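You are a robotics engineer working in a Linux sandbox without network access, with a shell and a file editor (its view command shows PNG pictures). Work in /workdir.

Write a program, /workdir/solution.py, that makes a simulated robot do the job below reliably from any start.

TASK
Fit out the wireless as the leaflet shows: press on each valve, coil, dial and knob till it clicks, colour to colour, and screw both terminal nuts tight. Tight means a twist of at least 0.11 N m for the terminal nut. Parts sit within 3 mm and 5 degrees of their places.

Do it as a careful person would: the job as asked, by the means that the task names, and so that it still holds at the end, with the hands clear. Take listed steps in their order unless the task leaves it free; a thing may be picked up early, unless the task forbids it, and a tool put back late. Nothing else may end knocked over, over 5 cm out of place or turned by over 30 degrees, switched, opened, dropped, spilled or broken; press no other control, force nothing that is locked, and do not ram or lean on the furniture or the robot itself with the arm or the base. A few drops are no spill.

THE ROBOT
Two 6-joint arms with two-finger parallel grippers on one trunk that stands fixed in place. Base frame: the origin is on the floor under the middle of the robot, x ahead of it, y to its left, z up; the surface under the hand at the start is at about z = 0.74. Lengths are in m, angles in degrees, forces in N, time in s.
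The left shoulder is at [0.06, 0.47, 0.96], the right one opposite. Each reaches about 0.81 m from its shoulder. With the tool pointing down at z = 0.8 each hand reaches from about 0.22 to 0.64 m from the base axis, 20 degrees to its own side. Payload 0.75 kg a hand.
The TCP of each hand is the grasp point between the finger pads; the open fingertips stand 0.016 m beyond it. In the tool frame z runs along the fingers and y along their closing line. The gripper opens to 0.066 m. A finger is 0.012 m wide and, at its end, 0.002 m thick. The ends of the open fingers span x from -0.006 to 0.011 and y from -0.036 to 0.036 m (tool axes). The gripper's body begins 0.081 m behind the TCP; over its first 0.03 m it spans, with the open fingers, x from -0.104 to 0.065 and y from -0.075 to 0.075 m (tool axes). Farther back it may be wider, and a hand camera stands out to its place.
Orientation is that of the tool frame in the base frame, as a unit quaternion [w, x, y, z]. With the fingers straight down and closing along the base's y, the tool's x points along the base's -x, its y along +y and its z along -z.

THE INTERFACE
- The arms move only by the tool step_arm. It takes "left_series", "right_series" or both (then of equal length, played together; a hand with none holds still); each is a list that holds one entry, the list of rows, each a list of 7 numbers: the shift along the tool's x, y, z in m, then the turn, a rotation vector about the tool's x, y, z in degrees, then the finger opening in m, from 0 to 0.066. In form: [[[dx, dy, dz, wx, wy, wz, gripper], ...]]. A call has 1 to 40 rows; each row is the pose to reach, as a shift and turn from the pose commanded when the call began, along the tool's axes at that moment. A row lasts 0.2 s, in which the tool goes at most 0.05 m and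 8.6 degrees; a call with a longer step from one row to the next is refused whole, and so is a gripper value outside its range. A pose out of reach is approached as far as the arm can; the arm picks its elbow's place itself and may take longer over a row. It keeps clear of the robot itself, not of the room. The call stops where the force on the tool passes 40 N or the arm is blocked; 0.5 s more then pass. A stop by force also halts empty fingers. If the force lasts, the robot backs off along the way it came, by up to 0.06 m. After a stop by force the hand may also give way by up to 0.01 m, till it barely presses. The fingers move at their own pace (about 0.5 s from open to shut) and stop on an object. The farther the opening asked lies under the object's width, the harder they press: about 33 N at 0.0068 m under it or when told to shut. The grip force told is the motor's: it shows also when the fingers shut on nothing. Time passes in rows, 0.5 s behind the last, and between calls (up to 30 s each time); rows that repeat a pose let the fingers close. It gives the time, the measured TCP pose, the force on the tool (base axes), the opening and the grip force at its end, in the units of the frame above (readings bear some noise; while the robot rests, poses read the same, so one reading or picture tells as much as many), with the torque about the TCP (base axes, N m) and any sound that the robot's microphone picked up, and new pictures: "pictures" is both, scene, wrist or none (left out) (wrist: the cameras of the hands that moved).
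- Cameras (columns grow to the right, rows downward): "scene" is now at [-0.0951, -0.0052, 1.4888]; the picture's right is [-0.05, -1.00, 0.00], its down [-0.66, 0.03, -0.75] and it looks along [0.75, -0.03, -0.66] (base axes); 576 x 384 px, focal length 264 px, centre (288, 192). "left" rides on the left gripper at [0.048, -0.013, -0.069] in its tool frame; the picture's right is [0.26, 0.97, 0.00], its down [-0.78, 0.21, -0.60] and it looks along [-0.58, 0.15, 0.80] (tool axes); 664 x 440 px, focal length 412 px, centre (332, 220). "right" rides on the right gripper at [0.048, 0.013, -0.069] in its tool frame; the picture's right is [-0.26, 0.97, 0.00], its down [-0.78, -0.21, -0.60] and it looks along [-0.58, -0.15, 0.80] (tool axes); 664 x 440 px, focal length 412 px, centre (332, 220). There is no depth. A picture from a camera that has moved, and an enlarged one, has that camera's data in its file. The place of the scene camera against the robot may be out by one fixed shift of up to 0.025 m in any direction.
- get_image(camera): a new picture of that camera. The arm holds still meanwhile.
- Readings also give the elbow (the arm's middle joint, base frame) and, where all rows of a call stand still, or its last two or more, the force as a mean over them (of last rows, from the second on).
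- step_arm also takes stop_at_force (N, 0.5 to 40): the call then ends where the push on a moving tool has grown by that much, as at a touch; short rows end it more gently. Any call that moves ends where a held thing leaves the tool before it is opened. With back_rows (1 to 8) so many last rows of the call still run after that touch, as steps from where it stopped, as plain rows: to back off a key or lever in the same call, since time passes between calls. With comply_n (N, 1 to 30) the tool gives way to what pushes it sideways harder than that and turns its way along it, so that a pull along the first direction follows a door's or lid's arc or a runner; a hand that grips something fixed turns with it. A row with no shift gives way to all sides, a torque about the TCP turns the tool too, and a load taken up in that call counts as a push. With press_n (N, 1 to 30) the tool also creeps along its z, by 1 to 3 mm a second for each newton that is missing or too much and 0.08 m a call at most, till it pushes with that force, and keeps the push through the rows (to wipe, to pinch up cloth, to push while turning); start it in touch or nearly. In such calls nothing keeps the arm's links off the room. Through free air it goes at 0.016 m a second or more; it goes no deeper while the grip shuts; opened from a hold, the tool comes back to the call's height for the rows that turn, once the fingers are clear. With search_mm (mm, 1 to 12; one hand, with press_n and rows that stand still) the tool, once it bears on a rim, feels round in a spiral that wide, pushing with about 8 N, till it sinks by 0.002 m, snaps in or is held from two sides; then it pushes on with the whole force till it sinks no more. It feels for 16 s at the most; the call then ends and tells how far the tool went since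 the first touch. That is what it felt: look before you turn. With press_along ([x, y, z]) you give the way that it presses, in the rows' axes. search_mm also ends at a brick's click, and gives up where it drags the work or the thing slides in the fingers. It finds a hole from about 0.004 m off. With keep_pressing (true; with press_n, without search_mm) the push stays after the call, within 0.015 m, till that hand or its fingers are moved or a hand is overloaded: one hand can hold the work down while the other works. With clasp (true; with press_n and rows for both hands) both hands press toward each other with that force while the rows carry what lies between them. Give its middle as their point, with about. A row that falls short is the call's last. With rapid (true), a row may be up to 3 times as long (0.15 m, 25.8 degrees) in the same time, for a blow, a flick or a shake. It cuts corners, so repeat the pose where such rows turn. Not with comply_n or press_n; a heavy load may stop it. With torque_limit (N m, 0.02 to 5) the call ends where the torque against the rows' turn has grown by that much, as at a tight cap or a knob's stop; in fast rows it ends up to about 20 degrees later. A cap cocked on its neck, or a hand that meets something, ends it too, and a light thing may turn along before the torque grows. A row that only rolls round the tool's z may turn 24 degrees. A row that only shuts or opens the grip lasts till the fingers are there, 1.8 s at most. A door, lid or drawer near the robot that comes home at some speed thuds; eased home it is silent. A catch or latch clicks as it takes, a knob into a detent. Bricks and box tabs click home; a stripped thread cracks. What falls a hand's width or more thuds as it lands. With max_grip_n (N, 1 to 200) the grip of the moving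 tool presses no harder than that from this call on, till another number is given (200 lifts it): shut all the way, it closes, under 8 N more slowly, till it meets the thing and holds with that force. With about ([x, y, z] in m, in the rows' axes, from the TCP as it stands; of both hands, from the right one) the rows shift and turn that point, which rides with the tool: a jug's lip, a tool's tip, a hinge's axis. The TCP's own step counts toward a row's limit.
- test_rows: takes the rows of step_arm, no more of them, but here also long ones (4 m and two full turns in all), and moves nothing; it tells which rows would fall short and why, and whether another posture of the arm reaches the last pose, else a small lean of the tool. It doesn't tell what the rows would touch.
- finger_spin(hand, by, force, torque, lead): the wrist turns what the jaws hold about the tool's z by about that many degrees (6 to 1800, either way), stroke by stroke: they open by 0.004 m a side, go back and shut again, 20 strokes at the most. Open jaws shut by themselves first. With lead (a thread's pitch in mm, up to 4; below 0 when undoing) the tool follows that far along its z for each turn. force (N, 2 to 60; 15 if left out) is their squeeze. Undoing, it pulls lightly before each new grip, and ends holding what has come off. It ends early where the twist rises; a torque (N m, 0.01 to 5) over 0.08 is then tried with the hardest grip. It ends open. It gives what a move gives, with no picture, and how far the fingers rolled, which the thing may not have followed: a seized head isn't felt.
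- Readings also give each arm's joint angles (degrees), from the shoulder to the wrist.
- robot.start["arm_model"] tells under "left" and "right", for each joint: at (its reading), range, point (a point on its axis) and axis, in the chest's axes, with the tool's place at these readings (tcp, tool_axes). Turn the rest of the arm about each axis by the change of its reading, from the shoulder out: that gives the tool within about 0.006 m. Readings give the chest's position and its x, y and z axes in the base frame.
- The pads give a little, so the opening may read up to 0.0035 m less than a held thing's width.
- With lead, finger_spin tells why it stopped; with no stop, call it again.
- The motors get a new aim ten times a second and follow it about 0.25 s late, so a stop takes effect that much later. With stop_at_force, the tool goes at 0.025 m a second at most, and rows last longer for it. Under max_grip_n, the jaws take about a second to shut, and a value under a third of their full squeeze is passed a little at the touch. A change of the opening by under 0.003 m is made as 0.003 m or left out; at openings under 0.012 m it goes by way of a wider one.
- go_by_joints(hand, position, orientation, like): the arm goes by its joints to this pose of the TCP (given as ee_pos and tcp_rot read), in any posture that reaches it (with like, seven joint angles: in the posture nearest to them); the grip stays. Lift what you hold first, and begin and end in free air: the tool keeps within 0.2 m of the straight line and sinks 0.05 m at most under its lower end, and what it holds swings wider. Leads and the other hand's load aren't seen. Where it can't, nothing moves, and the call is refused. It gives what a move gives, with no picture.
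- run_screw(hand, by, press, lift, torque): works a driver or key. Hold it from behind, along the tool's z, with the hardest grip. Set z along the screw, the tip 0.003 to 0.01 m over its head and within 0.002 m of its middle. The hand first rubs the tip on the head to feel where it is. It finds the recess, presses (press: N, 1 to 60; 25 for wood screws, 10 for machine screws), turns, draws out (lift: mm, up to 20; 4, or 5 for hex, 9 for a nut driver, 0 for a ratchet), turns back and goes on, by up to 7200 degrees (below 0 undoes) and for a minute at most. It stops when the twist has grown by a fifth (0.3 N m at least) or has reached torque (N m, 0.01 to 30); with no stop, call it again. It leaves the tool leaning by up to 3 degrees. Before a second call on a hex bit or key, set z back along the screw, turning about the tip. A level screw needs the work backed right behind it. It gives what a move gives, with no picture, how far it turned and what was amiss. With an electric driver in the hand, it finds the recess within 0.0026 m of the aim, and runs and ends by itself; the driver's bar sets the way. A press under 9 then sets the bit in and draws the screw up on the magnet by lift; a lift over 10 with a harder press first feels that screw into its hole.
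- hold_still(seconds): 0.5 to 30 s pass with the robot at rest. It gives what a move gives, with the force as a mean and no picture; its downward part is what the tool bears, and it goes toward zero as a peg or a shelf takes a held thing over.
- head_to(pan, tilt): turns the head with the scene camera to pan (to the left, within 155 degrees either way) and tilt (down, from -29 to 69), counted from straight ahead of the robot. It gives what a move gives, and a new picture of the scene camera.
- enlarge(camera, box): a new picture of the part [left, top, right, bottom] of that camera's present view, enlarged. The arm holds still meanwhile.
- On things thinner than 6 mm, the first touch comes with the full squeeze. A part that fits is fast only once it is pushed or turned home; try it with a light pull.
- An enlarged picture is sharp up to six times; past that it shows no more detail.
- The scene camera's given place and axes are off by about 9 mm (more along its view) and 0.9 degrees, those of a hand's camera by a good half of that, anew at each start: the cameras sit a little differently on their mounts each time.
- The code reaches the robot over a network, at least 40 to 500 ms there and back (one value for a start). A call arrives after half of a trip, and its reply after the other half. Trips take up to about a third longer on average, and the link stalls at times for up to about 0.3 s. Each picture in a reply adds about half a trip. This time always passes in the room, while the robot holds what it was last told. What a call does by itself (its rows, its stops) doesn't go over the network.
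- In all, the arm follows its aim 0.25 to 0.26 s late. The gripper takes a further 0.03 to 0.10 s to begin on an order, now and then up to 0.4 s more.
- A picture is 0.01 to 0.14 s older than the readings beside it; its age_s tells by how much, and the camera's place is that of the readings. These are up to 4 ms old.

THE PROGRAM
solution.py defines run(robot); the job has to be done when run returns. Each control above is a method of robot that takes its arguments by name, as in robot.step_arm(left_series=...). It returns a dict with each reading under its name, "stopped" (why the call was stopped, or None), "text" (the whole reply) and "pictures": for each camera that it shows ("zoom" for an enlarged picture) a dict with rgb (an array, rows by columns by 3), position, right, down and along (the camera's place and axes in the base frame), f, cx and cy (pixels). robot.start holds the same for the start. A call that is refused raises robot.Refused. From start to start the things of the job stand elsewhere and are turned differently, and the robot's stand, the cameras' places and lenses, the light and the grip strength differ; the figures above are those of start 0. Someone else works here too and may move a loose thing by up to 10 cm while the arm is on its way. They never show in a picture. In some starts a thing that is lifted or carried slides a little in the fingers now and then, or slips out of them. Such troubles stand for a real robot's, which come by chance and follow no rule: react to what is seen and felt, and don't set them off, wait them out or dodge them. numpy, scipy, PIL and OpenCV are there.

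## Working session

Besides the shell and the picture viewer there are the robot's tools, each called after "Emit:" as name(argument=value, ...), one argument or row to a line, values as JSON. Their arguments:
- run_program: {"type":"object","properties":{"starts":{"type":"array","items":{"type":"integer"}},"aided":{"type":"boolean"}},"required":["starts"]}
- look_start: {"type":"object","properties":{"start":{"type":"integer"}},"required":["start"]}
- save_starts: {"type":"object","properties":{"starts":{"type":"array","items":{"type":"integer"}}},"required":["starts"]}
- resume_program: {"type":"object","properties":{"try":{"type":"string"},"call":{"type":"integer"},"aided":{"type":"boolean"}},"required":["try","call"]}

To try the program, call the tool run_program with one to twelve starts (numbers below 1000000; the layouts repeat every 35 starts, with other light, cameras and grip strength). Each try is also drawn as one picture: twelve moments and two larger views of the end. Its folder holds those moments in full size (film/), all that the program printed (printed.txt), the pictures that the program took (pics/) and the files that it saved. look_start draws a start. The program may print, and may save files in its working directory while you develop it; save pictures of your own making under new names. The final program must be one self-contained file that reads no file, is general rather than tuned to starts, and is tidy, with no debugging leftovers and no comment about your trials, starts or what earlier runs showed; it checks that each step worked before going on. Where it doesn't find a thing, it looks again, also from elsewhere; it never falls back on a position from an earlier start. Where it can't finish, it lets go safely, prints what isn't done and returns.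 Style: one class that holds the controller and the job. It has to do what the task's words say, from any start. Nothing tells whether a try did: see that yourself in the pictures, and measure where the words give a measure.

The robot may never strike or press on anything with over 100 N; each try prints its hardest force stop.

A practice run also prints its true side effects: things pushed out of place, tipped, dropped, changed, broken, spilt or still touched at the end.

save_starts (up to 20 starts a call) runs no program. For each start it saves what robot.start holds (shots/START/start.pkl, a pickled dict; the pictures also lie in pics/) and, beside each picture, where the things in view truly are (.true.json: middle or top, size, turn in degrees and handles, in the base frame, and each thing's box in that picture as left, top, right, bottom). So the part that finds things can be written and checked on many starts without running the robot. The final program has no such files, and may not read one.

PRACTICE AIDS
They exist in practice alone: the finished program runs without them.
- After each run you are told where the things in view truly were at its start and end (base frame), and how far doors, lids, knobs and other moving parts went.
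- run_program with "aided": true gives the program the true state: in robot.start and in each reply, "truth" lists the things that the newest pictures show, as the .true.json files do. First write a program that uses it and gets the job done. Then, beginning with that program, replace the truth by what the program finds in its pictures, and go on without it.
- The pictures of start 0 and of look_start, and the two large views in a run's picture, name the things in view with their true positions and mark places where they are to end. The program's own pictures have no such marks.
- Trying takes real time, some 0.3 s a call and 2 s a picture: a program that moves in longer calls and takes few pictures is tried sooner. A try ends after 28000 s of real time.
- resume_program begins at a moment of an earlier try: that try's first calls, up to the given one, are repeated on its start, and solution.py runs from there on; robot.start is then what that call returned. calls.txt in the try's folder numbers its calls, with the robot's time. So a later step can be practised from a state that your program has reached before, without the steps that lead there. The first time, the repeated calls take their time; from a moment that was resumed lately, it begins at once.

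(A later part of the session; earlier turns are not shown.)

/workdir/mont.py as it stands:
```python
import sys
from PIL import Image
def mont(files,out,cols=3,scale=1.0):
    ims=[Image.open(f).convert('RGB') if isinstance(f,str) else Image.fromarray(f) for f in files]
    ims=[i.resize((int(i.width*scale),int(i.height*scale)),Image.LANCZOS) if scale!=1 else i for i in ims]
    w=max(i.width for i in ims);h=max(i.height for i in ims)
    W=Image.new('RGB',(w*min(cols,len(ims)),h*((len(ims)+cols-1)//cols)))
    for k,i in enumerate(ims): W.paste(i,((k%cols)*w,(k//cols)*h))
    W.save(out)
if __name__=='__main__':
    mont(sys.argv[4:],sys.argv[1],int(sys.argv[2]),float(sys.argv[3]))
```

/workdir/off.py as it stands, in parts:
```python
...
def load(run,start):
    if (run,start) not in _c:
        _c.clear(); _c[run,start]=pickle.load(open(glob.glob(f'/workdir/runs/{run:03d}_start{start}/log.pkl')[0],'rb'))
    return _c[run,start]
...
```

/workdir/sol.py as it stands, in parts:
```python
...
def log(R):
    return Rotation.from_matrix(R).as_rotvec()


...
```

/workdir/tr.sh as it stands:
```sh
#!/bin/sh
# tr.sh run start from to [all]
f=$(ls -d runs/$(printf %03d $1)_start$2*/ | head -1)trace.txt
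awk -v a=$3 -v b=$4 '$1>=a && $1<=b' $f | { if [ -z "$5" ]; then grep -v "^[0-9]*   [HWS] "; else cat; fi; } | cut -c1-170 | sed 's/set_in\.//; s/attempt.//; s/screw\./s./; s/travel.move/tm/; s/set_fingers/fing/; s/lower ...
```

Emit:
run_program(
  starts=[3,4,5,6,7,8],
  aided=true,
)

```text
start 3: the program ran to its end; ended at 1142 s after 656 calls; force stops 0; side effects: none; picture: runs/029_start3/film.png
truly, at the start (base frame, m): valve wireless middle [0.582, -0.006, 0.776], turned -87.0 degrees; red valve middle [0.589, -0.353, 0.784], turned -89.0 degrees; yellow valve middle [0.652, -0.296, 0.784], turned -105.0 degrees; green valve middle [0.553, -0.288, 0.784], turned -66.0 degrees; blue valve middle [0.571, -0.415, 0.784], turned -91.0 degrees; orange coil middle [0.657, 0.227, 0.777], turned -64.0 degrees; purple coil middle [0.623, 0.325, 0.77], turned -113.0 degrees; large brown dial middle [0.56, 0.243, 0.752], turned -108.0 degrees; large brown dial middle [0.51, 0.371, 0.752], turned -120.0 degrees; small cream knob middle [0.364, -0.176, 0.749], turned -108.0 degrees; small cream knob middle [0.494, -0.292, 0.749], turned -112.0 degrees; small cream knob middle [0.417, -0.398, 0.749], turned -72.0 degrees; small cream knob middle [0.328, 0.106, 0.749], turned -87.0 degrees; terminal nut middle [0.399, 0.217, 0.748], turned -87.0 degrees; terminal nut middle [0.36, 0.265, 0.748], turned -101.0 degrees
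truly, at the end (base frame, m): valve wireless middle [0.58, -0.005, 0.776], turned -87.0 degrees; red valve middle [0.64, 0.033, 0.84], turned -111.0 degrees; yellow valve middle [0.643, -0.025, 0.84], turned -144.0 degrees; green valve middle [0.646, -0.082, 0.84], turned -42.0 degrees; blue valve middle [0.649, -0.14, 0.84], turned -59.0 degrees; orange coil middle [0.634, 0.146, 0.833], turned -86.0 degrees; purple coil middle [0.636, 0.094, 0.826], turned -89.0 degrees; large brown dial middle [0.525, 0.12, 0.809], turned -119.0 degrees; large brown dial middle [0.529, 0.037, 0.809], turned -148.0 degrees; small cream knob middle [0.594, -0.085, 0.806], turned -138.0 degrees; small cream knob middle [0.591, -0.027, 0.806], turned -111.0 degrees; small cream knob middle [0.597, -0.143, 0.806], turned -49.0 degrees; small cream knob middle [0.588, 0.031, 0.806], turned -62.0 degrees; terminal nut middle [0.523, -0.068, 0.808], turned -1.0 degrees; terminal nut middle [0.527, -0.143, 0.808], turned -142.0 degrees
The wireless is fitted out.
656 END fitted 14 tight 2 t 1142.1

start 4: the program ran to its end; ended at 1078 s after 674 calls; force stops 0; side effects: none; picture: runs/029_start4/film.png
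truly, at the start (base frame, m): valve wireless middle [0.552, -0.029, 0.776], turned -80.0 degrees; red valve middle [0.538, -0.356, 0.784], turned -93.0 degrees; yellow valve middle [0.723, -0.299, 0.784], turned -80.0 degrees; green valve middle [0.567, -0.295, 0.784], turned -75.0 degrees; blue valve middle [0.633, -0.421, 0.784], turned -64.0 degrees; orange coil middle [0.651, 0.223, 0.777], turned -124.0 degrees; purple coil middle [0.72, 0.325, 0.77], turned -58.0 degrees; large brown dial middle [0.538, 0.225, 0.752], turned -86.0 degrees; large brown dial middle [0.581, 0.357, 0.752], turned -90.0 degrees; small cream knob middle [0.37, -0.252, 0.749], turned -76.0 degrees; small cream knob middle [0.421, -0.272, 0.749], turned -59.0 degrees; small cream knob middle [0.392, -0.413, 0.749], turned -124.0 degrees; small cream knob middle [0.383, 0.148, 0.749], turned -103.0 degrees; terminal nut middle [0.474, 0.295, 0.748], turned -90.0 degrees; terminal nut middle [0.337, 0.232, 0.748], turned -95.0 degrees
truly, at the end (base frame, m): valve wireless middle [0.552, -0.029, 0.776], turned -80.0 degrees; red valve middle [0.607, 0.016, 0.84], turned -66.0 degrees; yellow valve middle [0.617, -0.042, 0.84], turned -53.0 degrees; green valve middle [0.627, -0.099, 0.84], turned -50.0 degrees; blue valve middle [0.636, -0.156, 0.84], turned -29.0 degrees; orange coil middle [0.588, 0.127, 0.833], turned -80.0 degrees; purple coil middle [0.597, 0.076, 0.826], turned -81.0 degrees; large brown dial middle [0.497, 0.007, 0.809], turned -105.0 degrees; large brown dial middle [0.483, 0.089, 0.809], turned -119.0 degrees; small cream knob middle [0.566, -0.05, 0.806], turned -80.0 degrees; small cream knob middle [0.575, -0.108, 0.806], turned -58.0 degrees; small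 cream knob middle [0.585, -0.165, 0.806], turned -102.0 degrees; small cream knob middle [0.556, 0.007, 0.806], turned -98.0 degrees; terminal nut middle [0.503, -0.099, 0.808], turned -125.0 degrees; terminal nut middle [0.515, -0.173, 0.808], turned -146.0 degrees
139 MISHAP RuntimeError the right hand does not get where it is to go
Mishap: the right hand does not get where it is to go.
The wireless is fitted out.
674 END fitted 14 tight 2 t 1078.4

start 5: the program ran to its end; ended at 1443 s after 822 calls; force stops 4, the hardest at 42 N; side effects: none; picture: runs/029_start5/film.png
truly, at the start (base frame, m): valve wireless middle [0.521, -0.01, 0.776], turned -78.0 degrees; red valve middle [0.594, -0.354, 0.784], turned -98.0 degrees; yellow valve middle [0.626, -0.257, 0.784], turned -84.0 degrees; green valve middle [0.542, -0.272, 0.784], turned -90.0 degrees; blue valve middle [0.704, -0.357, 0.784], turned -58.0 degrees; orange coil middle [0.683, 0.252, 0.777], turned -121.0 degrees; purple coil middle [0.678, 0.314, 0.77], turned -67.0 degrees; large brown dial middle [0.584, 0.239, 0.752], turned -82.0 degrees; large brown dial middle [0.501, 0.296, 0.752], turned -71.0 degrees; small cream knob middle [0.461, -0.244, 0.749], turned -93.0 degrees; small cream knob middle [0.388, -0.293, 0.749], turned -70.0 degrees; small cream knob middle [0.493, -0.342, 0.749], turned -118.0 degrees; small cream knob middle [0.478, 0.218, 0.749], turned -77.0 degrees; terminal nut middle [0.39, 0.223, 0.748], turned -112.0 degrees; terminal nut middle [0.506, 0.393, 0.748], turned -64.0 degrees
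truly, at the end (base frame, m): valve wireless middle [0.511, -0.002, 0.776], turned -77.0 degrees; red valve middle [0.564, 0.046, 0.84], turned -61.0 degrees; yellow valve middle [0.577, -0.011, 0.84], turned -22.0 degrees; green valve middle [0.59, -0.067, 0.84], turned -61.0 degrees; blue valve middle [0.603, -0.124, 0.84], turned -16.0 degrees; orange coil middle [0.538, 0.156, 0.833], turned -78.0 degrees; purple coil middle [0.55, 0.105, 0.826], turned -76.0 degrees; large brown dial middle [0.454, 0.031, 0.809], turned -74.0 degrees; large brown dial middle [0.436, 0.112, 0.809], turned -94.0 degrees; small cream knob middle [0.552, -0.136, 0.806], turned -119.0 degrees; small cream knob middle [0.539, -0.079, 0.806], turned -64.0 degrees; small cream knob middle [0.526, -0.023, 0.806], turned -110.0 degrees; small cream knob middle [0.513, 0.034, 0.806], turned -84.0 degrees; terminal nut middle [0.466, -0.074, 0.808], turned -127.0 degrees; terminal nut middle [0.483, -0.147, 0.808], turned -85.0 degrees
129 MISHAP RuntimeError the terminal nut is no longer where it was
Mishap: the terminal nut is no longer where it was.
271 STOP ['press', 'push', 'send'] stopped in row 4 (left hand): the force on the tool passed its limit at 40 N (the readings are from after the stop); the commanded pose is now the measured one
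309 STOP ['press', 'push', 'send'] stopped in row 4 (left hand): the force on the tool passed its limit at 40 N (the readings are from after the stop); the commanded pose is now the measured one
337 STOP ['press', 'push', 'send'] stopped in row 4 (left hand): the force on the tool passed its limit at 40 N (the readings are from after the stop); the commanded pose is now the measured one
358 STOP ['press', 'push', 'send'] stopped in row 4 (left hand): the force on the tool passed its limit at 42 N (the readings are from after the stop); the commanded pose is now the measured one
390 MISHAP RuntimeError the knob does not go onto its place
Mishap: the knob does not go onto its place.
The wireless is fitted out.
822 END fitted 14 tight 2 t 1442.8

start 6: the program ran to its end; ended at 1288 s after 724 calls; force stops 1, the hardest at 40 N; side effects: none; picture: runs/029_start6/film.png
truly, at the start (base frame, m): valve wireless middle [0.57, -0.022, 0.776], turned -74.0 degrees; red valve middle [0.59, -0.407, 0.784], turned -79.0 degrees; yellow valve middle [0.704, -0.267, 0.784], turned -54.0 degrees; green valve middle [0.569, -0.326, 0.784], turned -107.0 degrees; blue valve middle [0.648, -0.343, 0.784], turned -76.0 degrees; orange coil middle [0.709, 0.248, 0.777], turned -86.0 degrees; purple coil middle [0.619, 0.35, 0.77], turned -89.0 degrees; large brown dial middle [0.537, 0.245, 0.752], turned -73.0 degrees; large brown dial middle [0.489, 0.363, 0.752], turned -107.0 degrees; small cream knob middle [0.369, -0.174, 0.749], turned -95.0 degrees; small cream knob middle [0.512, -0.301, 0.749], turned -97.0 degrees; small cream knob middle [0.42, -0.314, 0.749], turned -129.0 degrees; small cream knob middle [0.433, 0.214, 0.749], turned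 -98.0 degrees; terminal nut middle [0.347, 0.21, 0.748], turned -91.0 degrees; terminal nut middle [0.33, 0.322, 0.748], turned -84.0 degrees
truly, at the end (base frame, m): valve wireless middle [0.568, -0.024, 0.776], turned -74.0 degrees; red valve middle [0.618, 0.027, 0.84], turned -29.0 degrees; yellow valve middle [0.634, -0.029, 0.84], turned 9.0 degrees; green valve middle [0.65, -0.085, 0.84], turned -82.0 degrees; blue valve middle [0.666, -0.141, 0.84], turned -47.0 degrees; orange coil middle [0.588, 0.136, 0.833], turned -75.0 degrees; purple coil middle [0.602, 0.086, 0.826], turned -73.0 degrees; large brown dial middle [0.487, 0.086, 0.809], turned -94.0 degrees; large brown dial middle [0.51, 0.006, 0.809], turned -138.0 degrees; small cream knob middle [0.584, -0.043, 0.806], turned -112.0 degrees; small cream knob middle [0.6, -0.099, 0.806], turned -93.0 degrees; small cream knob middle [0.616, -0.155, 0.806], turned -129.0 degrees; small cream knob middle [0.568, 0.013, 0.806], turned -97.0 degrees; terminal nut middle [0.547, -0.17, 0.808], turned -127.0 degrees; terminal nut middle [0.527, -0.098, 0.808], turned -42.0 degrees
486 STOP ['travel', 'move', 'send'] stopped in row 5 (left hand): the force on the tool passed its limit at 40 N (the readings are from after the stop); the commanded pose is now the measured one
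486 MISHAP RuntimeError the left hand does not get where it is to go
Mishap: the left hand does not get where it is to go.
496 MISHAP RuntimeError the orange coil is no longer where it was
Mishap: the orange coil is no longer where it was.
551 STOP ['travel', 'move', 'send'] stopped in row 4 (right hand): the held thing left the tool; the commanded pose is now the measured one
551 MISHAP RuntimeError the right hand does not get where it is to go
Mishap: the right hand does not get where it is to go.
Mishap: the red valve has slipped out.
The wireless is fitted out.
724 END fitted 14 tight 2 t 1287.6

start 7: the program ran to its end; ended at 1017 s after 670 calls; force stops 1, the hardest at 40 N; side effects: none; picture: runs/029_start7/film.png
truly, at the start (base frame, m): valve wireless middle [0.593, -0.031, 0.776], turned -78.0 degrees; red valve middle [0.57, -0.41, 0.784], turned -108.0 degrees; yellow valve middle [0.657, -0.313, 0.784], turned -97.0 degrees; green valve middle [0.585, -0.304, 0.784], turned -119.0 degrees; blue valve middle [0.772, -0.367, 0.784], turned -101.0 degrees; orange coil middle [0.706, 0.232, 0.777], turned -52.0 degrees; purple coil middle [0.622, 0.276, 0.77], turned -84.0 degrees; large brown dial middle [0.554, 0.222, 0.752], turned -95.0 degrees; large brown dial middle [0.611, 0.354, 0.752], turned -94.0 degrees; small cream knob middle [0.411, -0.277, 0.749], turned -112.0 degrees; small cream knob middle [0.506, -0.283, 0.749], turned -99.0 degrees; small cream knob middle [0.501, -0.379, 0.749], turned -52.0 degrees; small cream knob middle [0.396, 0.203, 0.749], turned -125.0 degrees; terminal nut middle [0.4, 0.303, 0.748], turned -60.0 degrees; terminal nut middle [0.444, 0.372, 0.748], turned -90.0 degrees
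truly, at the end (base frame, m): valve wireless middle [0.592, -0.031, 0.776], turned -78.0 degrees; red valve middle [0.646, 0.016, 0.84], turned -76.0 degrees; yellow valve middle [0.657, -0.041, 0.84], turned -144.0 degrees; green valve middle [0.669, -0.098, 0.84], turned -96.0 degrees; blue valve middle [0.681, -0.155, 0.84], turned -64.0 degrees; orange coil middle [0.623, 0.126, 0.833], turned -79.0 degrees; purple coil middle [0.633, 0.076, 0.826], turned -78.0 degrees; large brown dial middle [0.519, 0.084, 0.809], turned -109.0 degrees; large brown dial middle [0.536, 0.003, 0.809], turned -125.0 degrees; small cream knob middle [0.618, -0.108, 0.806], turned -120.0 degrees; small cream knob middle [0.63, -0.165, 0.806], turned -94.0 degrees; small cream knob middle [0.607, -0.052, 0.806], turned -40.0 degrees; small cream knob middle [0.595, 0.005, 0.806], turned -128.0 degrees; terminal nut middle [0.561, -0.176, 0.808], turned -107.0 degrees; terminal nut middle [0.546, -0.102, 0.808], turned -107.0 degrees
579 STOP ['press', 'push', 'send'] stopped in row 4 (right hand): the force on the tool passed its limit at 40 N (the readings are from after the stop); the commanded pose is now the measured one
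The wireless is fitted out.
670 END fitted 14 tight 2 t 1017.3

start 8: the program ran to its end; ended at 1173 s after 660 calls; force stops 0; side effects: none; picture: runs/029_start8/film.png
truly, at the start (base frame, m): valve wireless middle [0.564, 0.0, 0.776], turned -93.0 degrees; red valve middle [0.555, -0.346, 0.784], turned -107.0 degrees; yellow valve middle [0.658, -0.318, 0.784], turned -91.0 degrees; green valve middle [0.542, -0.246, 0.784], turned -88.0 degrees; blue valve middle [0.566, -0.42, 0.784], turned -114.0 degrees; orange coil middle [0.699, 0.25, 0.777], turned -125.0 degrees; purple coil middle [0.623, 0.331, 0.77], turned -70.0 degrees; large brown dial middle [0.594, 0.248, 0.752], turned -98.0 degrees; large brown dial middle [0.484, 0.283, 0.752], turned -93.0 degrees; small cream knob middle [0.446, -0.247, 0.749], turned -89.0 degrees; small cream knob middle [0.41, -0.301, 0.749], turned -124.0 degrees; small cream knob middle [0.475, -0.442, 0.749], turned -103.0 degrees; small cream knob middle [0.384, 0.135, 0.749], turned -85.0 degrees; terminal nut middle [0.357, 0.263, 0.748], turned -122.0 degrees; terminal nut middle [0.47, 0.347, 0.748], turned -55.0 degrees
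truly, at the end (base frame, m): valve wireless middle [0.563, 0.0, 0.776], turned -93.0 degrees; red valve middle [0.626, 0.032, 0.84], turned -69.0 degrees; yellow valve middle [0.623, -0.026, 0.84], turned -76.0 degrees; green valve middle [0.62, -0.084, 0.84], turned -78.0 degrees; blue valve middle [0.617, -0.142, 0.84], turned -79.0 degrees; orange coil middle [0.632, 0.144, 0.833], turned -92.0 degrees; purple coil middle [0.63, 0.092, 0.826], turned -92.0 degrees; large brown dial middle [0.517, 0.047, 0.809], turned -116.0 degrees; large brown dial middle [0.522, 0.13, 0.809], turned -57.0 degrees; small cream knob middle [0.568, -0.082, 0.806], turned -72.0 degrees; small cream knob middle [0.565, -0.139, 0.806], turned -120.0 degrees; small cream knob middle [0.571, -0.024, 0.806], turned -58.0 degrees; small cream knob middle [0.575, 0.034, 0.806], turned -79.0 degrees; terminal nut middle [0.5, -0.057, 0.808], turned -165.0 degrees; terminal nut middle [0.496, -0.132, 0.808], turned 11.0 degrees
393 MISHAP RuntimeError the dial is not where it was
Mishap: the dial is not where it was.
The wireless is fitted out.
660 END fitted 14 tight 2 t 1173.1
```

```bash
cd /workdir; for s in 3 4 5 6 7 8; do echo "start $s: $(grep SETIN runs/029_start$s/trace.txt | awk '{printf "%s:%s:%s%s ", $1, substr($3,1,3), substr($4,1,1), ($5=="True"?"+":"-")}')"; done; cat runs/029_start*/trace.txt | grep "STOP.*set_in" | sed 's/.*\] //' | sed 's/[0-9.]\+/N/g' | sort | uniq -c
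```

```text
start 3: 54:ter:f+ 171:ter:s+ 261:kno:f+ 294:kno:s+ 326:kno:f+ 354:kno:s+ 389:dia:f+ 418:dia:s+ 454:pur:f+ 488:ora:s+ 543:red:f+ 579:yel:s+ 613:gre:f+ 648:blu:s+ 
start 4: 55:ter:f+ 188:ter:s+ 273:kno:f+ 306:kno:s+ 337:kno:f+ 372:kno:s+ 404:dia:f+ 433:dia:s+ 468:pur:f+ 504:ora:s+ 541:red:f+ 577:yel:s- 588:yel:f+ 621:gre:f+ 656:blu:s- 667:blu:f+ 
start 5: 53:ter:f+ 178:ter:s+ 264:kno:f+ 282:kno:s+ 300:kno:s+ 319:kno:f+ 334:kno:s+ 350:kno:s+ 369:kno:f+ 390:kno:s- 428:kno:f+ 464:kno:s+ 498:kno:f+ 529:kno:s+ 562:dia:f+ 595:dia:s+ 635:pur:f+ 677:ora:s+ 710:red:f+ 745:yel:s+ 779:gre:f+ 814:blu:s+ 
start 6: 58:ter:s+ 173:ter:f+ 263:kno:s+ 297:kno:f+ 331:kno:s+ 366:kno:f+ 400:dia:s+ 434:dia:f+ 474:pur:s+ 530:ora:f+ 587:red:s+ 625:yel:f+ 662:gre:s+ 700:blu:f+ 715:blu:s+ 
start 7: 54:ter:s+ 164:ter:f+ 258:kno:s+ 292:kno:f+ 320:kno:s+ 354:kno:f+ 382:dia:s+ 417:dia:f+ 453:pur:s+ 489:ora:f- 499:ora:s+ 537:red:s+ 574:yel:f+ 590:yel:s+ 625:gre:s+ 661:blu:f+ 
start 8: 56:ter:s- 64:ter:f+ 164:ter:f+ 252:kno:s+ 285:kno:f+ 313:kno:s+ 345:kno:f+ 376:dia:s+ 422:dia:f+ 459:pur:s+ 494:ora:f+ 528:red:s+ 566:yel:f+ 603:gre:s- 614:gre:f+ 651:blu:f+ 
     15 stopped in row N (left hand): it sank and bears again, or is held from two sides; the commanded pose is now the measured one
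     16 stopped in row N (right hand): it sank and bears again, or is held from two sides; the commanded pose is now the measured one
```

```bash
cd /workdir && ./tr.sh 29 5 245 395
```

```text
246 l take.nudge 3 F [-9.5 4.1 3.8] Tz -0.05 w 0.0411 
248 l take.nudge 3 F [-8.3 3.6 5.2] Tz -0.13 w 0.0411 
249 l take.fing 3 F [-4.2 3.1 4.7] Tz 0.06 w 0.025 
250 l take.move 4 F [9.5 -5.4 -9.6] Tz 0.04 w 0.025 
252 l tm 10 F [-12.5 13.2 1.6] Tz -0.06 w 0.025 off [-1.8 1.1 37.4] tilt 0.3 
253 r watch.tm 13 F [-7.1 -6.3 1. ] Tz 0.14 w 0.066 
255 LOOK [-3.2 0.1 37. ] tilt 0.4 true [-3.5 -1.3 37. ] tilt 1
256 l move 4 F [-6.2 6.5 1.7] Tz -0.05 w 0.025 off [-0. 1.7 23.9] tilt 0.3 
257 l ln 3 F [-13.5 13.5 0.9] Tz -0.05 w 0.025 off [1.4 0.3 20.9] tilt 0.6 
259 LOOK [1.4 0.1 20.9] tilt 0.4 true [1.5 -0.3 21. ] tilt 1
260 l ln 4 F [3.3 -2.3 4.2] Tz 0.09 w 0.025 off [0.3 -0.8 18.5] tilt 0.3 
261 l ln 3 F [-9.6 9.4 1.6] Tz -0.06 w 0.025 off [-0.4 -0.2 16.8] tilt 0.4 
262 l set_in 3 F [22.3 -20.9 4.5] Tz 0.08 w 0.025 off [-0.2 0.8 1.9] tilt 3.1 
264 LOOK [-0.3 0.2 1.9] tilt 1.9 true [-0.5 -0.3 1. ] tilt 1
264 SETIN knob feel True
265 l press.push 4 F [16.2 -15.1 7.8] Tz -0.15 w 0.025 off [-0.2 0.3 2. ] tilt 2.0 
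266 l press.push 4 F [14.2 -11.8 12.6] Tz -0.15 w 0.025 off [-0.3 0.4 1.9] tilt 2.0 
267 l press.push 4 F [5. -2.5 16.4] Tz -0.1 w 0.025 off [-1.1 1.2 1.4] tilt 1.8 
268 l press.push 4 F [4.3 -2. 26.1] Tz -0.01 w 0.0237 off [-4.7 3.7 -4.7] tilt 0.4 
269 l press.push 4 F [10.6 -9.9 32.7] Tz 0.09 w 0.0234 off [-4.6 4. -4.6] tilt 0.3 
270 l press.push 4 F [-5. 7.6 33.6] Tz -0.21 w 0.0234 off [-4.8 4.2 -4.4] tilt 0.2 
271 l press.push 4 F [-3.7 3.7 0.5] Tz 0.0 w 0.0234 off [-5. 3.3 -4.6] tilt 0.3 
271 STOP ['press', 'push', 'send'] stopped in row 4 (left hand): the force on the tool passed its limit at 40 N (the readings are from after the stop); the commanded pose
272 l move 12 F [-10.2 9.7 0.9] Tz -0.06 w 0.0234 off [0.6 -1.7 32. ] tilt 0.4 
273 l ln 7 F [2. -1.7 3.6] Tz 0.09 w 0.0234 off [0.5 -0.1 20.9] tilt 0.6 
275 LOOK [5.1 -2.4 27.1] tilt 1.1 true [5.5 -3.3 27. ] tilt 1
276 l ln 5 F [5.2 -3.8 3. ] Tz 0.1 w 0.0231 off [-1. -0.3 16.2] tilt 0.7 
277 l ln 3 F [-1.9 1.6 3.8] Tz 0.06 w 0.0231 off [0.6 0.4 16.4] tilt 0.9 
278 l ln 3 F [3.9 -3.6 3.9] Tz 0.07 w 0.0231 off [-0.2 0.7 13.2] tilt 0.9 
279 l ln 3 F [-0.4 -0.7 3.7] Tz 0.09 w 0.0231 off [-0.1 0.6 10.4] tilt 1.0 
280 l ln 3 F [2.7 -1.9 4.5] Tz 0.11 w 0.0231 off [-0.4 0.5 6.2] tilt 1.0 
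282 LOOK [0.1 -0.1 6.3] tilt 1.4 true [0.5 -0.3 6. ] tilt 1
282 SETIN knob sight True
283 l press.push 4 F [3.8 -3.5 5.5] Tz 0.07 w 0.0231 off [-0. 0.4 2.3] tilt 1.5 
284 l press.push 4 F [0.3 -1.5 11.4] Tz 0.03 w 0.0231 off [0.1 0.5 1.9] tilt 1.5 
285 l press.push 4 F [1.6 -1.1 15.7] Tz -0.09 w 0.0231 off [0.2 0.5 2. ] tilt 1.6 
286 l press.push 4 F [5.9 -6.5 20.7] Tz 0.02 w 0.0231 off [0.3 0.7 2. ] tilt 1.6 
287 l press.push 4 F [4.7 -5.4 25.4] Tz 0.06 w 0.0231 off [0.4 0.8 2. ] tilt 1.6 
288 l press.push 4 F [7.9 -8.8 28.9] Tz 0.11 w 0.0231 off [0.5 0.9 2.1] tilt 1.6 
289 l press.push 4 F [8.8 -9.4 32.6] Tz 0.05 w 0.0231 off [0.6 1. 2.1] tilt 1.6 
290 l press.push 4 F [5.9 -6.2 36.8] Tz 0.02 w 0.0231 off [0.6 1.1 2.1] tilt 1.6 
291 l move 12 F [-5.9 5.3 2.9] Tz 0.14 w 0.0231 off [-0.3 -0.6 30.8] tilt 0.4 
292 l ln 7 F [1.5 -1.6 3.6] Tz 0.1 w 0.0231 off [-0.6 0.2 19.5] tilt 0.8 
294 LOOK [-0.7 0.4 19.3] tilt 0.9 true [-0.5 -0.3 19. ] tilt 0
295 l ln 3 F [1. -0.6 4.2] Tz 0.09 w 0.0231 off [-0.7 0.3 15.6] tilt 0.9 
296 l ln 3 F [-13.8 12.4 1.6] Tz -0.07 w 0.0231 off [0. 1. 13.5] tilt 0.5 
297 l ln 3 F [-9.3 9.4 1. ] Tz 0.01 w 0.0231 off [0. -0.4 11.2] tilt 0.4 
298 l ln 3 F [-5.8 5.9 3.8] Tz 0.08 w 0.0231 off [-0.1 -0.3 8.2] tilt 0.3 
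300 LOOK [0.1 -0.2 8.5] tilt 0.2 true [0.5 -1.3 8. ] tilt 1
300 SETIN knob sight True
301 l press.push 4 F [2.7 -2.9 4.2] Tz 0.11 w 0.0231 off [0. 0.9 1.8] tilt 0.2 
302 l press.push 4 F [2.6 0.5 9.3] Tz 0.09 w 0.0231 off [0.2 1. 1.5] tilt 0.1 
303 l press.push 4 F [2.8 -2. 13.3] Tz 0.02 w 0.0231 off [0.3 1.1 1.5] tilt 0.1 
304 l press.push 4 F [6.8 -7.1 19.8] Tz 0.09 w 0.0231 off [0.4 1.2 1.5] tilt 0.1 
305 l press.push 4 F [1.9 -1.7 23.3] Tz 0.04 w 0.0231 off [0.5 1.3 1.5] tilt 0.1 
306 l press.push 4 F [1.5 0.4 27.1] Tz 0.05 w 0.0231 off [0.5 1.4 1.6] tilt 0.2 
307 l press.push 4 F [4.1 -2.2 30.4] Tz -0.03 w 0.0231 off [0.5 1.5 1.5] tilt 0.1 
308 l press.push 4 F [3.8 -2.8 35. ] Tz -0.07 w 0.0231 off [0.6 1.7 1.5] tilt 0.1 
309 l press.push 4 F [-2.2 3.1 -0.2] Tz 0.01 w 0.0231 off [0. 0.7 1.5] tilt 0.1 
309 STOP ['press', 'push', 'send'] stopped in row 4 (left hand): the force on the tool passed its limit at 40 N (the readings are from after the stop); the commanded pose
310 l move 10 F [-5.3 6.6 1.9] Tz -0.03 w 0.0231 off [1.7 -2.3 33.6] tilt 1.0 
311 l ln 7 F [2.2 -2.2 4.6] Tz 0.11 w 0.0231 off [-0.4 -0.2 21.1] tilt 1.1 
313 LOOK [-0.7 -0.2 20.7] tilt 1.1 true [-0.5 -1.3 20. ] tilt 1
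314 l ln 3 F [1.2 -1.3 4.4] Tz 0.05 w 0.0231 off [0.6 0.9 17.6] tilt 1.1 
315 l ln 3 F [-1.9 1.6 3.5] Tz 0.06 w 0.0231 off [-1.3 -0.2 14.8] tilt 0.9 
316 l ln 3 F [-1.4 -0.2 5. ] Tz 0.06 w 0.0231 off [0.6 2. 12.4] tilt 0.8 
317 l set_in 3 F [13.8 -15.6 10. ] Tz 0.14 w 0.0231 off [-1.1 1.6 1.9] tilt 4.7 
319 LOOK [0.2 0. 2.6] tilt 4.5 true [-0.5 0.7 1. ] tilt 4
319 SETIN knob feel True
320 l press.push 4 F [5.4 -5.2 13.3] Tz -0.08 w 0.0231 off [0.3 0.3 2.8] tilt 4.8 
321 l press.push 4 F [2.6 -2.1 18.7] Tz -0.1 w 0.0231 off [0.4 0.3 2.8] tilt 4.8 
322 l press.push 4 F [9.3 -9.1 26.5] Tz 0.12 w 0.0231 off [0.4 0.4 2.8] tilt 4.8 
323 l press.push 4 F [5.3 -5. 30.7] Tz 0.07 w 0.0231 off [0.5 0.5 2.8] tilt 4.8 
324 l press.push 4 F [2.7 0.1 35.4] Tz 0.05 w 0.0231 off [0.9 0.7 3. ] tilt 4.7 
325 l move 16 F [3.3 -2.6 5.3] Tz 0.08 w 0.0231 off [-8.3 6.8 5.3] tilt 2.1 
326 l ln 7 F [-26.9 25.1 12.4] Tz -0.08 w 0.0231 off [-7.4 6.1 1.7] tilt 0.7 
329 LOOK [-7.2 6.4 1.6] tilt 0.9 true [0.1 -0.4 1. ] tilt 2
330 l ln 5 F [-16.8 16.4 5. ] Tz -0.04 w 0.0231 off [-7.4 6.4 1.7] tilt 1.3 
331 l ln 3 F [-20.3 20.3 7.6] Tz 0.0 w 0.0231 off [-7.4 6.4 1.8] tilt 1.3 
334 LOOK [-7.6 6.7 1.6] tilt 1.6 true [0.1 -0.4 1. ] tilt 2
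334 SETIN knob sight True
335 l press.push 4 F [-20.9 19.5 14.4] Tz -0.05 w 0.0231 off [-7.4 6.7 1.5] tilt 1.6 
336 l press.push 4 F [-23. 21.9 19.3] Tz -0.06 w 0.0231 off [-7.3 6.9 1.4] tilt 1.8 
337 l press.push 4 F [-6.3 6.4 2.8] Tz -0.1 w 0.0231 off [-7.6 6.9 1.4] tilt 1.9 
337 STOP ['press', 'push', 'send'] stopped in row 4 (left hand): the force on the tool passed its limit at 40 N (the readings are from after the stop); the commanded pose
338 l move 11 F [-1.4 2.3 3.6] Tz 0.1 w 0.0231 off [3.1 -0.8 33.2] tilt 0.8 
339 l ln 7 F [2.8 -1.3 5. ] Tz 0.11 w 0.0231 off [-0.2 1. 21.1] tilt 0.8 
342 LOOK [-0.5 1.4 20.6] tilt 0.5 true [7.1 -5.4 20. ] tilt 0
343 l ln 3 F [-8.7 9.9 3.1] Tz -0.03 w 0.0231 off [-0.1 1.4 16.1] tilt 0.1 
344 l ln 2 F [-10.7 11.9 2.4] Tz -0.03 w 0.0231 off [-0.1 1.5 15.3] tilt 0.1 
345 l ln 2 F [-11.6 12.4 2.6] Tz -0.05 w 0.0231 off [0.9 0.2 14.4] tilt 0.1 
346 l ln 3 F [-12.5 12.5 3.1] Tz -0.02 w 0.0231 off [2.1 -1. 12.3] tilt 0.2 
347 l ln 4 F [6.1 -6.1 3.2] Tz 0.09 w 0.0231 off [2.7 -1.9 10.7] tilt 0.8 
350 LOOK [3.1 -2.2 10.9] tilt 0.9 true [10.1 -9.4 11. ] tilt 1
350 SETIN knob sight True
351 l press.push 4 F [6.1 -6.5 6.7] Tz 0.02 w 0.0231 off [3.4 -2.3 10.7] tilt 1.2 
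352 l press.push 4 F [4.2 -3.8 10.7] Tz 0.08 w 0.0231 off [3.8 -2.1 10.5] tilt 1.2 
353 l press.push 4 F [11.2 -10.8 8.4] Tz 0.17 w 0.0231 off [4.7 0.3 3.9] tilt 0.9 
354 l press.push 4 F [19.7 -18.9 11.5] Tz 0.21 w 0.0231 off [5. 1. 1.8] tilt 0.8 
355 l press.push 4 F [7.2 -5.7 14.4] Tz -0.02 w 0.0231 off [5. 1.1 1.9] tilt 0.7 
356 l press.push 4 F [22.6 -22.2 22.1] Tz 0.13 w 0.0231 off [5.2 1.2 1.8] tilt 0.8 
357 l press.push 4 F [21. -19.1 25.7] Tz 0.2 w 0.0231 off [5.3 1.3 1.8] tilt 0.8 
358 l press.push 4 F [-2.8 3.1 -1.9] Tz -0.04 w 0.0231 off [4.9 0.5 1.6] tilt 0.8 
358 STOP ['press', 'push', 'send'] stopped in row 4 (left hand): the force on the tool passed its limit at 42 N (the readings are from after the stop); the commanded pose
359 l move 11 F [1.8 -2.9 4.3] Tz 0.07 w 0.0231 off [1.6 -1.8 36.9] tilt 1.0 
360 l ln 7 F [2. -1.9 3.8] Tz 0.13 w 0.0231 off [-0.7 -0.9 19.5] tilt 0.9 
363 LOOK [-0.5 -0.9 19.5] tilt 0.7 true [8.1 -7.4 19. ] tilt 1
364 l ln 3 F [2.6 -2.6 3.8] Tz 0.07 w 0.0231 off [1.2 1. 16.4] tilt 0.7 
365 l ln 3 F [-5.6 5.8 3.3] Tz 0.06 w 0.0231 off [0.1 0.4 14.2] tilt 0.6 
366 l set_in 3 F [-5.6 4.5 0.2] Tz -0.13 w 0.0231 off [4.1 -2.8 1.7] tilt 1.9 
366 STOP [', 'fit', 'set_in'] stopped in row 3 (left hand): it sank and bears again, or is held from two sides; the commanded pose is now the measured one
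369 LOOK [4.3 -2.9 1.8] tilt 3.0 true [12.1 -9.4 2. ] tilt 2
369 SETIN knob feel True
370 l press.push 4 F [-3.7 4.6 3.8] Tz -0.15 w 0.0231 off [4.4 -2.5 1.8] tilt 3.1 
371 l press.push 4 F [0.6 -1.4 10. ] Tz -0.03 w 0.0231 off [4.2 -2.4 1.8] tilt 3.0 
372 l press.push 4 F [8.7 -8.6 14.7] Tz 0.07 w 0.0231 off [4.4 -2.2 1.9] tilt 3.1 
373 l press.push 4 F [-0.1 -0.1 17.4] Tz -0.07 w 0.0231 off [4.3 -1.9 2. ] tilt 2.9 
374 l press.push 4 F [-1.2 0.2 20.7] Tz -0.1 w 0.0231 off [4.4 -1.8 2. ] tilt 2.9 
375 l press.push 4 F [7.8 -7.1 27.6] Tz 0.11 w 0.0231 off [4.4 -1.7 2. ] tilt 2.9 
376 l press.push 4 F [10.7 -11.3 31.3] Tz 0.09 w 0.0231 off [4.5 -1.6 2. ] tilt 2.9 
377 l press.push 4 F [10.5 -10.4 35.8] Tz 0.05 w 0.0231 off [4.5 -1.4 2.1] tilt 3.0 
378 l move 13 F [-3.4 3.8 3.8] Tz 0.09 w 0.0231 off [1.3 -2.2 33.3] tilt 0.6 
379 l ln 6 F [1.3 -2.1 4.9] Tz 0.1 w 0.0231 off [1.7 1.3 22.6] tilt 0.9 
382 LOOK [1.8 1.5 22.2] tilt 0.2 true [10.1 -6.4 22. ] tilt 1
383 l ln 4 F [0.6 -1.4 4.7] Tz 0.09 w 0.0231 off [-1.6 -1.5 17. ] tilt 0.3 
384 l ln 3 F [0.1 -0.5 4.3] Tz 0.06 w 0.0231 off [1. 1.4 16.3] tilt 0.2 
385 l ln 3 F [-0.2 0.7 3.5] Tz 0.1 w 0.0231 off [-1.8 -0.6 14.2] tilt 0.2 
386 l ln 4 F [2. -3.9 5.1] Tz 0.07 w 0.0231 off [-1.1 -1.3 12.3] tilt 0.3 
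387 l ln 3 F [-5.4 5.5 9.6] Tz 0.06 w 0.0231 off [-0.3 -1.8 12.3] tilt 0.5 
390 LOOK [-0.2 -2. 12.4] tilt 0.8 true [8.1 -10.4 13. ] tilt 1
390 SETIN knob sight False
390 MISHAP RuntimeError the knob does not go onto its place
390 PREPARE again
391 l prepare.withdraw.move 12 F [1.4 -1.1 -6.7] Tz -0.1 w 0.0231 
392 r prepare.withdraw.move 4 F [0.8 1.1 -7. ] Tz -0.12 w 0.066 
393 r prepare.withdraw.park.tm 13 F [8.1 2. -1.3] Tz -0.01 w 0.066 
394 l prepare.withdraw.set_down.tm 11 F [-5.7 3.6 4.1] Tz 0.07 w 0.0231 
```

```bash
cd /workdir && cat off.py && cat > u1.py <<'E'
import pickle,sys,numpy as np
for s in (3,4,5,6,7,8):
    L=pickle.load(open(f'runs/029_start{s}/log.pkl','rb'))
    ff=[e['left_finger_force'] for e in L if e.get('left_gripper_width',1)<.03 and 'press' in e['by']]+[e['right_finger_force'] for e in L if e.get('right_gripper_width',1)<.04 and 'press' in e['by']]
    print(s,'grip',np.percentile(ff,[10,50,90]))
    for i,e in enumerate(L):
        h='left' if 'left_series' in e['args'] else 'right'
        if 'search_mm' in e['args']:
            t=e['text']; print('  ',e['n'],e['before']['held'][0],'dt %.0f'%(e['t']-[x for x in L[:i] if 't' in x][-1]['t']),e[h+'_ft_force'],e.get('heard'),'' if e['stopped'] else t[t.index('head pan'):][:300].replace('\n',' | ') if 'head pan' in t else t[-300:].replace('\n',' | '))
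E
python u1.py | cut -c1-420 | head -70
```

```text
import pickle,glob,cv2,time
from sol import *
import sol
from mont import mont
np.set_printoptions(precision=1,suppress=True,linewidth=200)
KINDS={p.kind.name:p.kind for p in PLACES}
_c={}
def load(run,start):
    if (run,start) not in _c:
        _c.clear(); _c[run,start]=pickle.load(open(glob.glob(f'/workdir/runs/{run:03d}_start{start}/log.pkl')[0],'rb'))
    return _c[run,start]
def pic(e):
    (c,p),=list(e['cams'].items())[:1]
    return dict(p,rgb=cv2.imdecode(p['rgb'],1))
def cam(e): return e['args'].get('camera') or list(e['cams'])[0]
class R0: pass
def restore(run,start,n,when='before'):
    L=load(run,start); r=R0()
    r.start=dict([e for e in L[:n] if 'left_ee_pos' in e][-1],pictures=pickle.load(open(f'/workdir/shots/{start%35}/start.pkl','rb'))['pictures'])
    f=Fitter(r); s=L[n-1][when]
    for k in ('state','doubt','mount','aim','astray','opening','last_seen','holder'): setattr(f,k,pickle.loads(pickle.dumps(s[k])))
    P=lambda p:Part(KINDS[p[0]],*p[1:])
    f.held=s['held'] and P(s['held']); f.loose=[P(p) for p in s['loose']]; f.fitted=[PLACES[i] for i in s['fitted']]
    if s.get('head'): f.head=View(None,*s['head'][:2],s['head'][-1],0,{})
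    return f
def truth(run,start,n=10**6):
    T={}
    for e in load(run,start)[:n]:
        if e.get('truth'): T=e['truth']
    return T
def kind_of(t):
    for k in KINDS:
        if k in t['name']: return KINDS[k]
def draw(view,outline,t,R,s=1,crop=None,col=(0,255,255),im=None):
    if im is None: im=cv2.resize((255*(np.nan_to_num(view.rgb).clip(0,255)/255)**0.75).astype(np.uint8),None,fx=s,fy=s,interpolation=cv2.INTER_CUBIC)
    px=edges_in(view,outline,t,R)[1]
    for u in px: cv2.circle(im,tuple(int(a) for a in np.round(((u+.5)*s-.5)*8)),7,col,-1,cv2.LINE_AA,3)
    if crop:
        c=(project(view,t) if not len(px) else (px.min(0)+px.max(0))/2)*s; im=cv2.getRectSubPix(im,(crop,crop),(float(round(c[0])),float(round(c[1]))))
    return im
3 grip [32.16 32.9  33.34]
   52 terminal nut dt 4 [-1.1, 1.0, 2.6] None 
   259 knob dt 18 [13.2, -13.4, 5.4] None head pan, tilt: [0.0, 48.0]
   324 knob dt 13 [-2.3, -1.6, 0.8] snap 
   387 dial dt 10 [-5.1, 5.2, -0.7] snap 
   451 purple coil dt 18 [1.5, 4.8, 9.5] None head pan, tilt: [0.0, 48.0]
   540 red valve dt 5 [-1.6, -1.5, 0.7] None 
   610 green valve dt 18 [4.2, 1.0, 9.3] None head pan, tilt: [0.0, 48.0]
4 grip [32.18 32.9  33.3 ]
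   53 terminal nut dt 12 [0.0, 0.8, 2.6] None 
   271 knob dt 7 [-4.6, 5.5, 0.5] None 
   335 knob dt 3 [6.7, 5.8, 2.8] None 
   402 dial dt 14 [2.3, -2.9, 4.5] snap 
   465 purple coil dt 4 [12.9, -13.7, 3.2] None 
   538 red valve dt 4 [5.5, 4.2, 0.3] None 
   585 yellow valve dt 18 [-6.0, -5.9, 15.4] None head pan, tilt: [0.1, 48.0]
   618 green valve dt 4 [7.0, 2.6, 2.6] None 
   664 blue valve dt 18 [8.1, 4.6, 9.3] None head pan, tilt: [0.1, 48.0]
5 grip [32.5  32.9  33.42]
   51 terminal nut dt 18 [-12.4, 11.1, 14.8] None head pan, tilt: [-0.1, 48.0]
   262 knob dt 18 [22.3, -20.9, 4.5] None head pan, tilt: [-0.1, 48.0]
   317 knob dt 18 [13.8, -15.6, 10.0] None head pan, tilt: [-0.1, 48.0] | stops so far: 2, the hardest at 40 N
   366 knob dt 4 [-5.6, 4.5, 0.2] None 
   426 knob dt 4 [-6.5, 7.0, 0.8] None 
   496 knob dt 13 [8.7, 7.2, 3.6] snap 
   560 dial dt 3 [-1.6, 2.2, 1.1] None 
   632 purple coil dt 9 [-0.7, 1.1, -0.8] None 
   707 red valve dt 19 [6.7, 2.8, 10.5] None head pan, tilt: [-0.1, 48.0] | stops so far: 4, the hardest at 42 N
   776 green valve dt 20 [-0.5, -0.8, 11.5] None head pan, tilt: [-0.1, 48.0] | stops so far: 4, the hardest at 42 N
6 grip [32.6 32.9 33.3]
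   171 terminal nut dt 18 [0.0, 0.2, 10.4] None head pan, tilt: [0.0, 48.0]
   295 knob dt 18 [20.6, 19.4, 4.0] None head pan, tilt: [0.0, 48.0]
   364 knob dt 16 [3.2, 4.1, 5.0] None 
   432 dial dt 9 [-0.1, 0.5, 1.8] None 
   527 orange coil dt 8 [-3.9, 3.0, 2.3] None 
   622 yellow valve dt 5 [13.5, 8.1, 1.3] None 
   697 blue valve dt 18 [-10.9, -3.0, 13.3] None head pan, tilt: [0.0, 48.0] | stops so far: 1, the hardest at 40 N
7 grip [32.43 32.9  33.47]
   162 terminal nut dt 3 [9.1, 5.5, 4.9] None 
   290 knob dt 13 [8.1, 8.2, -0.2] snap 
   352 knob dt 15 [3.4, 3.4, 2.0] snap 
   415 dial dt 3 [-4.9, 2.7, 0.7] None 
   486 orange coil dt 18 [6.3, -7.6, 12.6] None head pan, tilt: [-0.1, 48.1]
   571 yellow valve dt 18 [-2.5, -1.8, 10.9] None head pan, tilt: [-0.1, 48.1]
   658 blue valve dt 4 [-5.0, -1.1, 1.0] None 
8 grip [32.4  32.85 33.23]
   62 terminal nut dt 18 [17.2, -21.6, 5.4] None head pan, tilt: [0.1, 47.9]
   161 terminal nut dt 15 [-1.0, 1.5, 0.2] None 
   283 knob dt 11 [4.8, 2.8, -0.7] snap 
   343 knob dt 18 [0.9, -2.4, 11.4] None head pan, tilt: [0.1, 47.9]
   420 dial dt 4 [-2.7, 1.5, 2.0] None 
   491 orange coil dt 18 [14.4, -5.5, 9.6] None head pan, tilt: [0.1, 47.9]
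   563 yellow valve dt 5 [8.1, 4.8, 0.4] None 
   611 green valve dt 4 [7.3, 4.6, 2.0] None 
   648 blue valve dt 4 [3.2, 0.9, 4.5] None 
```

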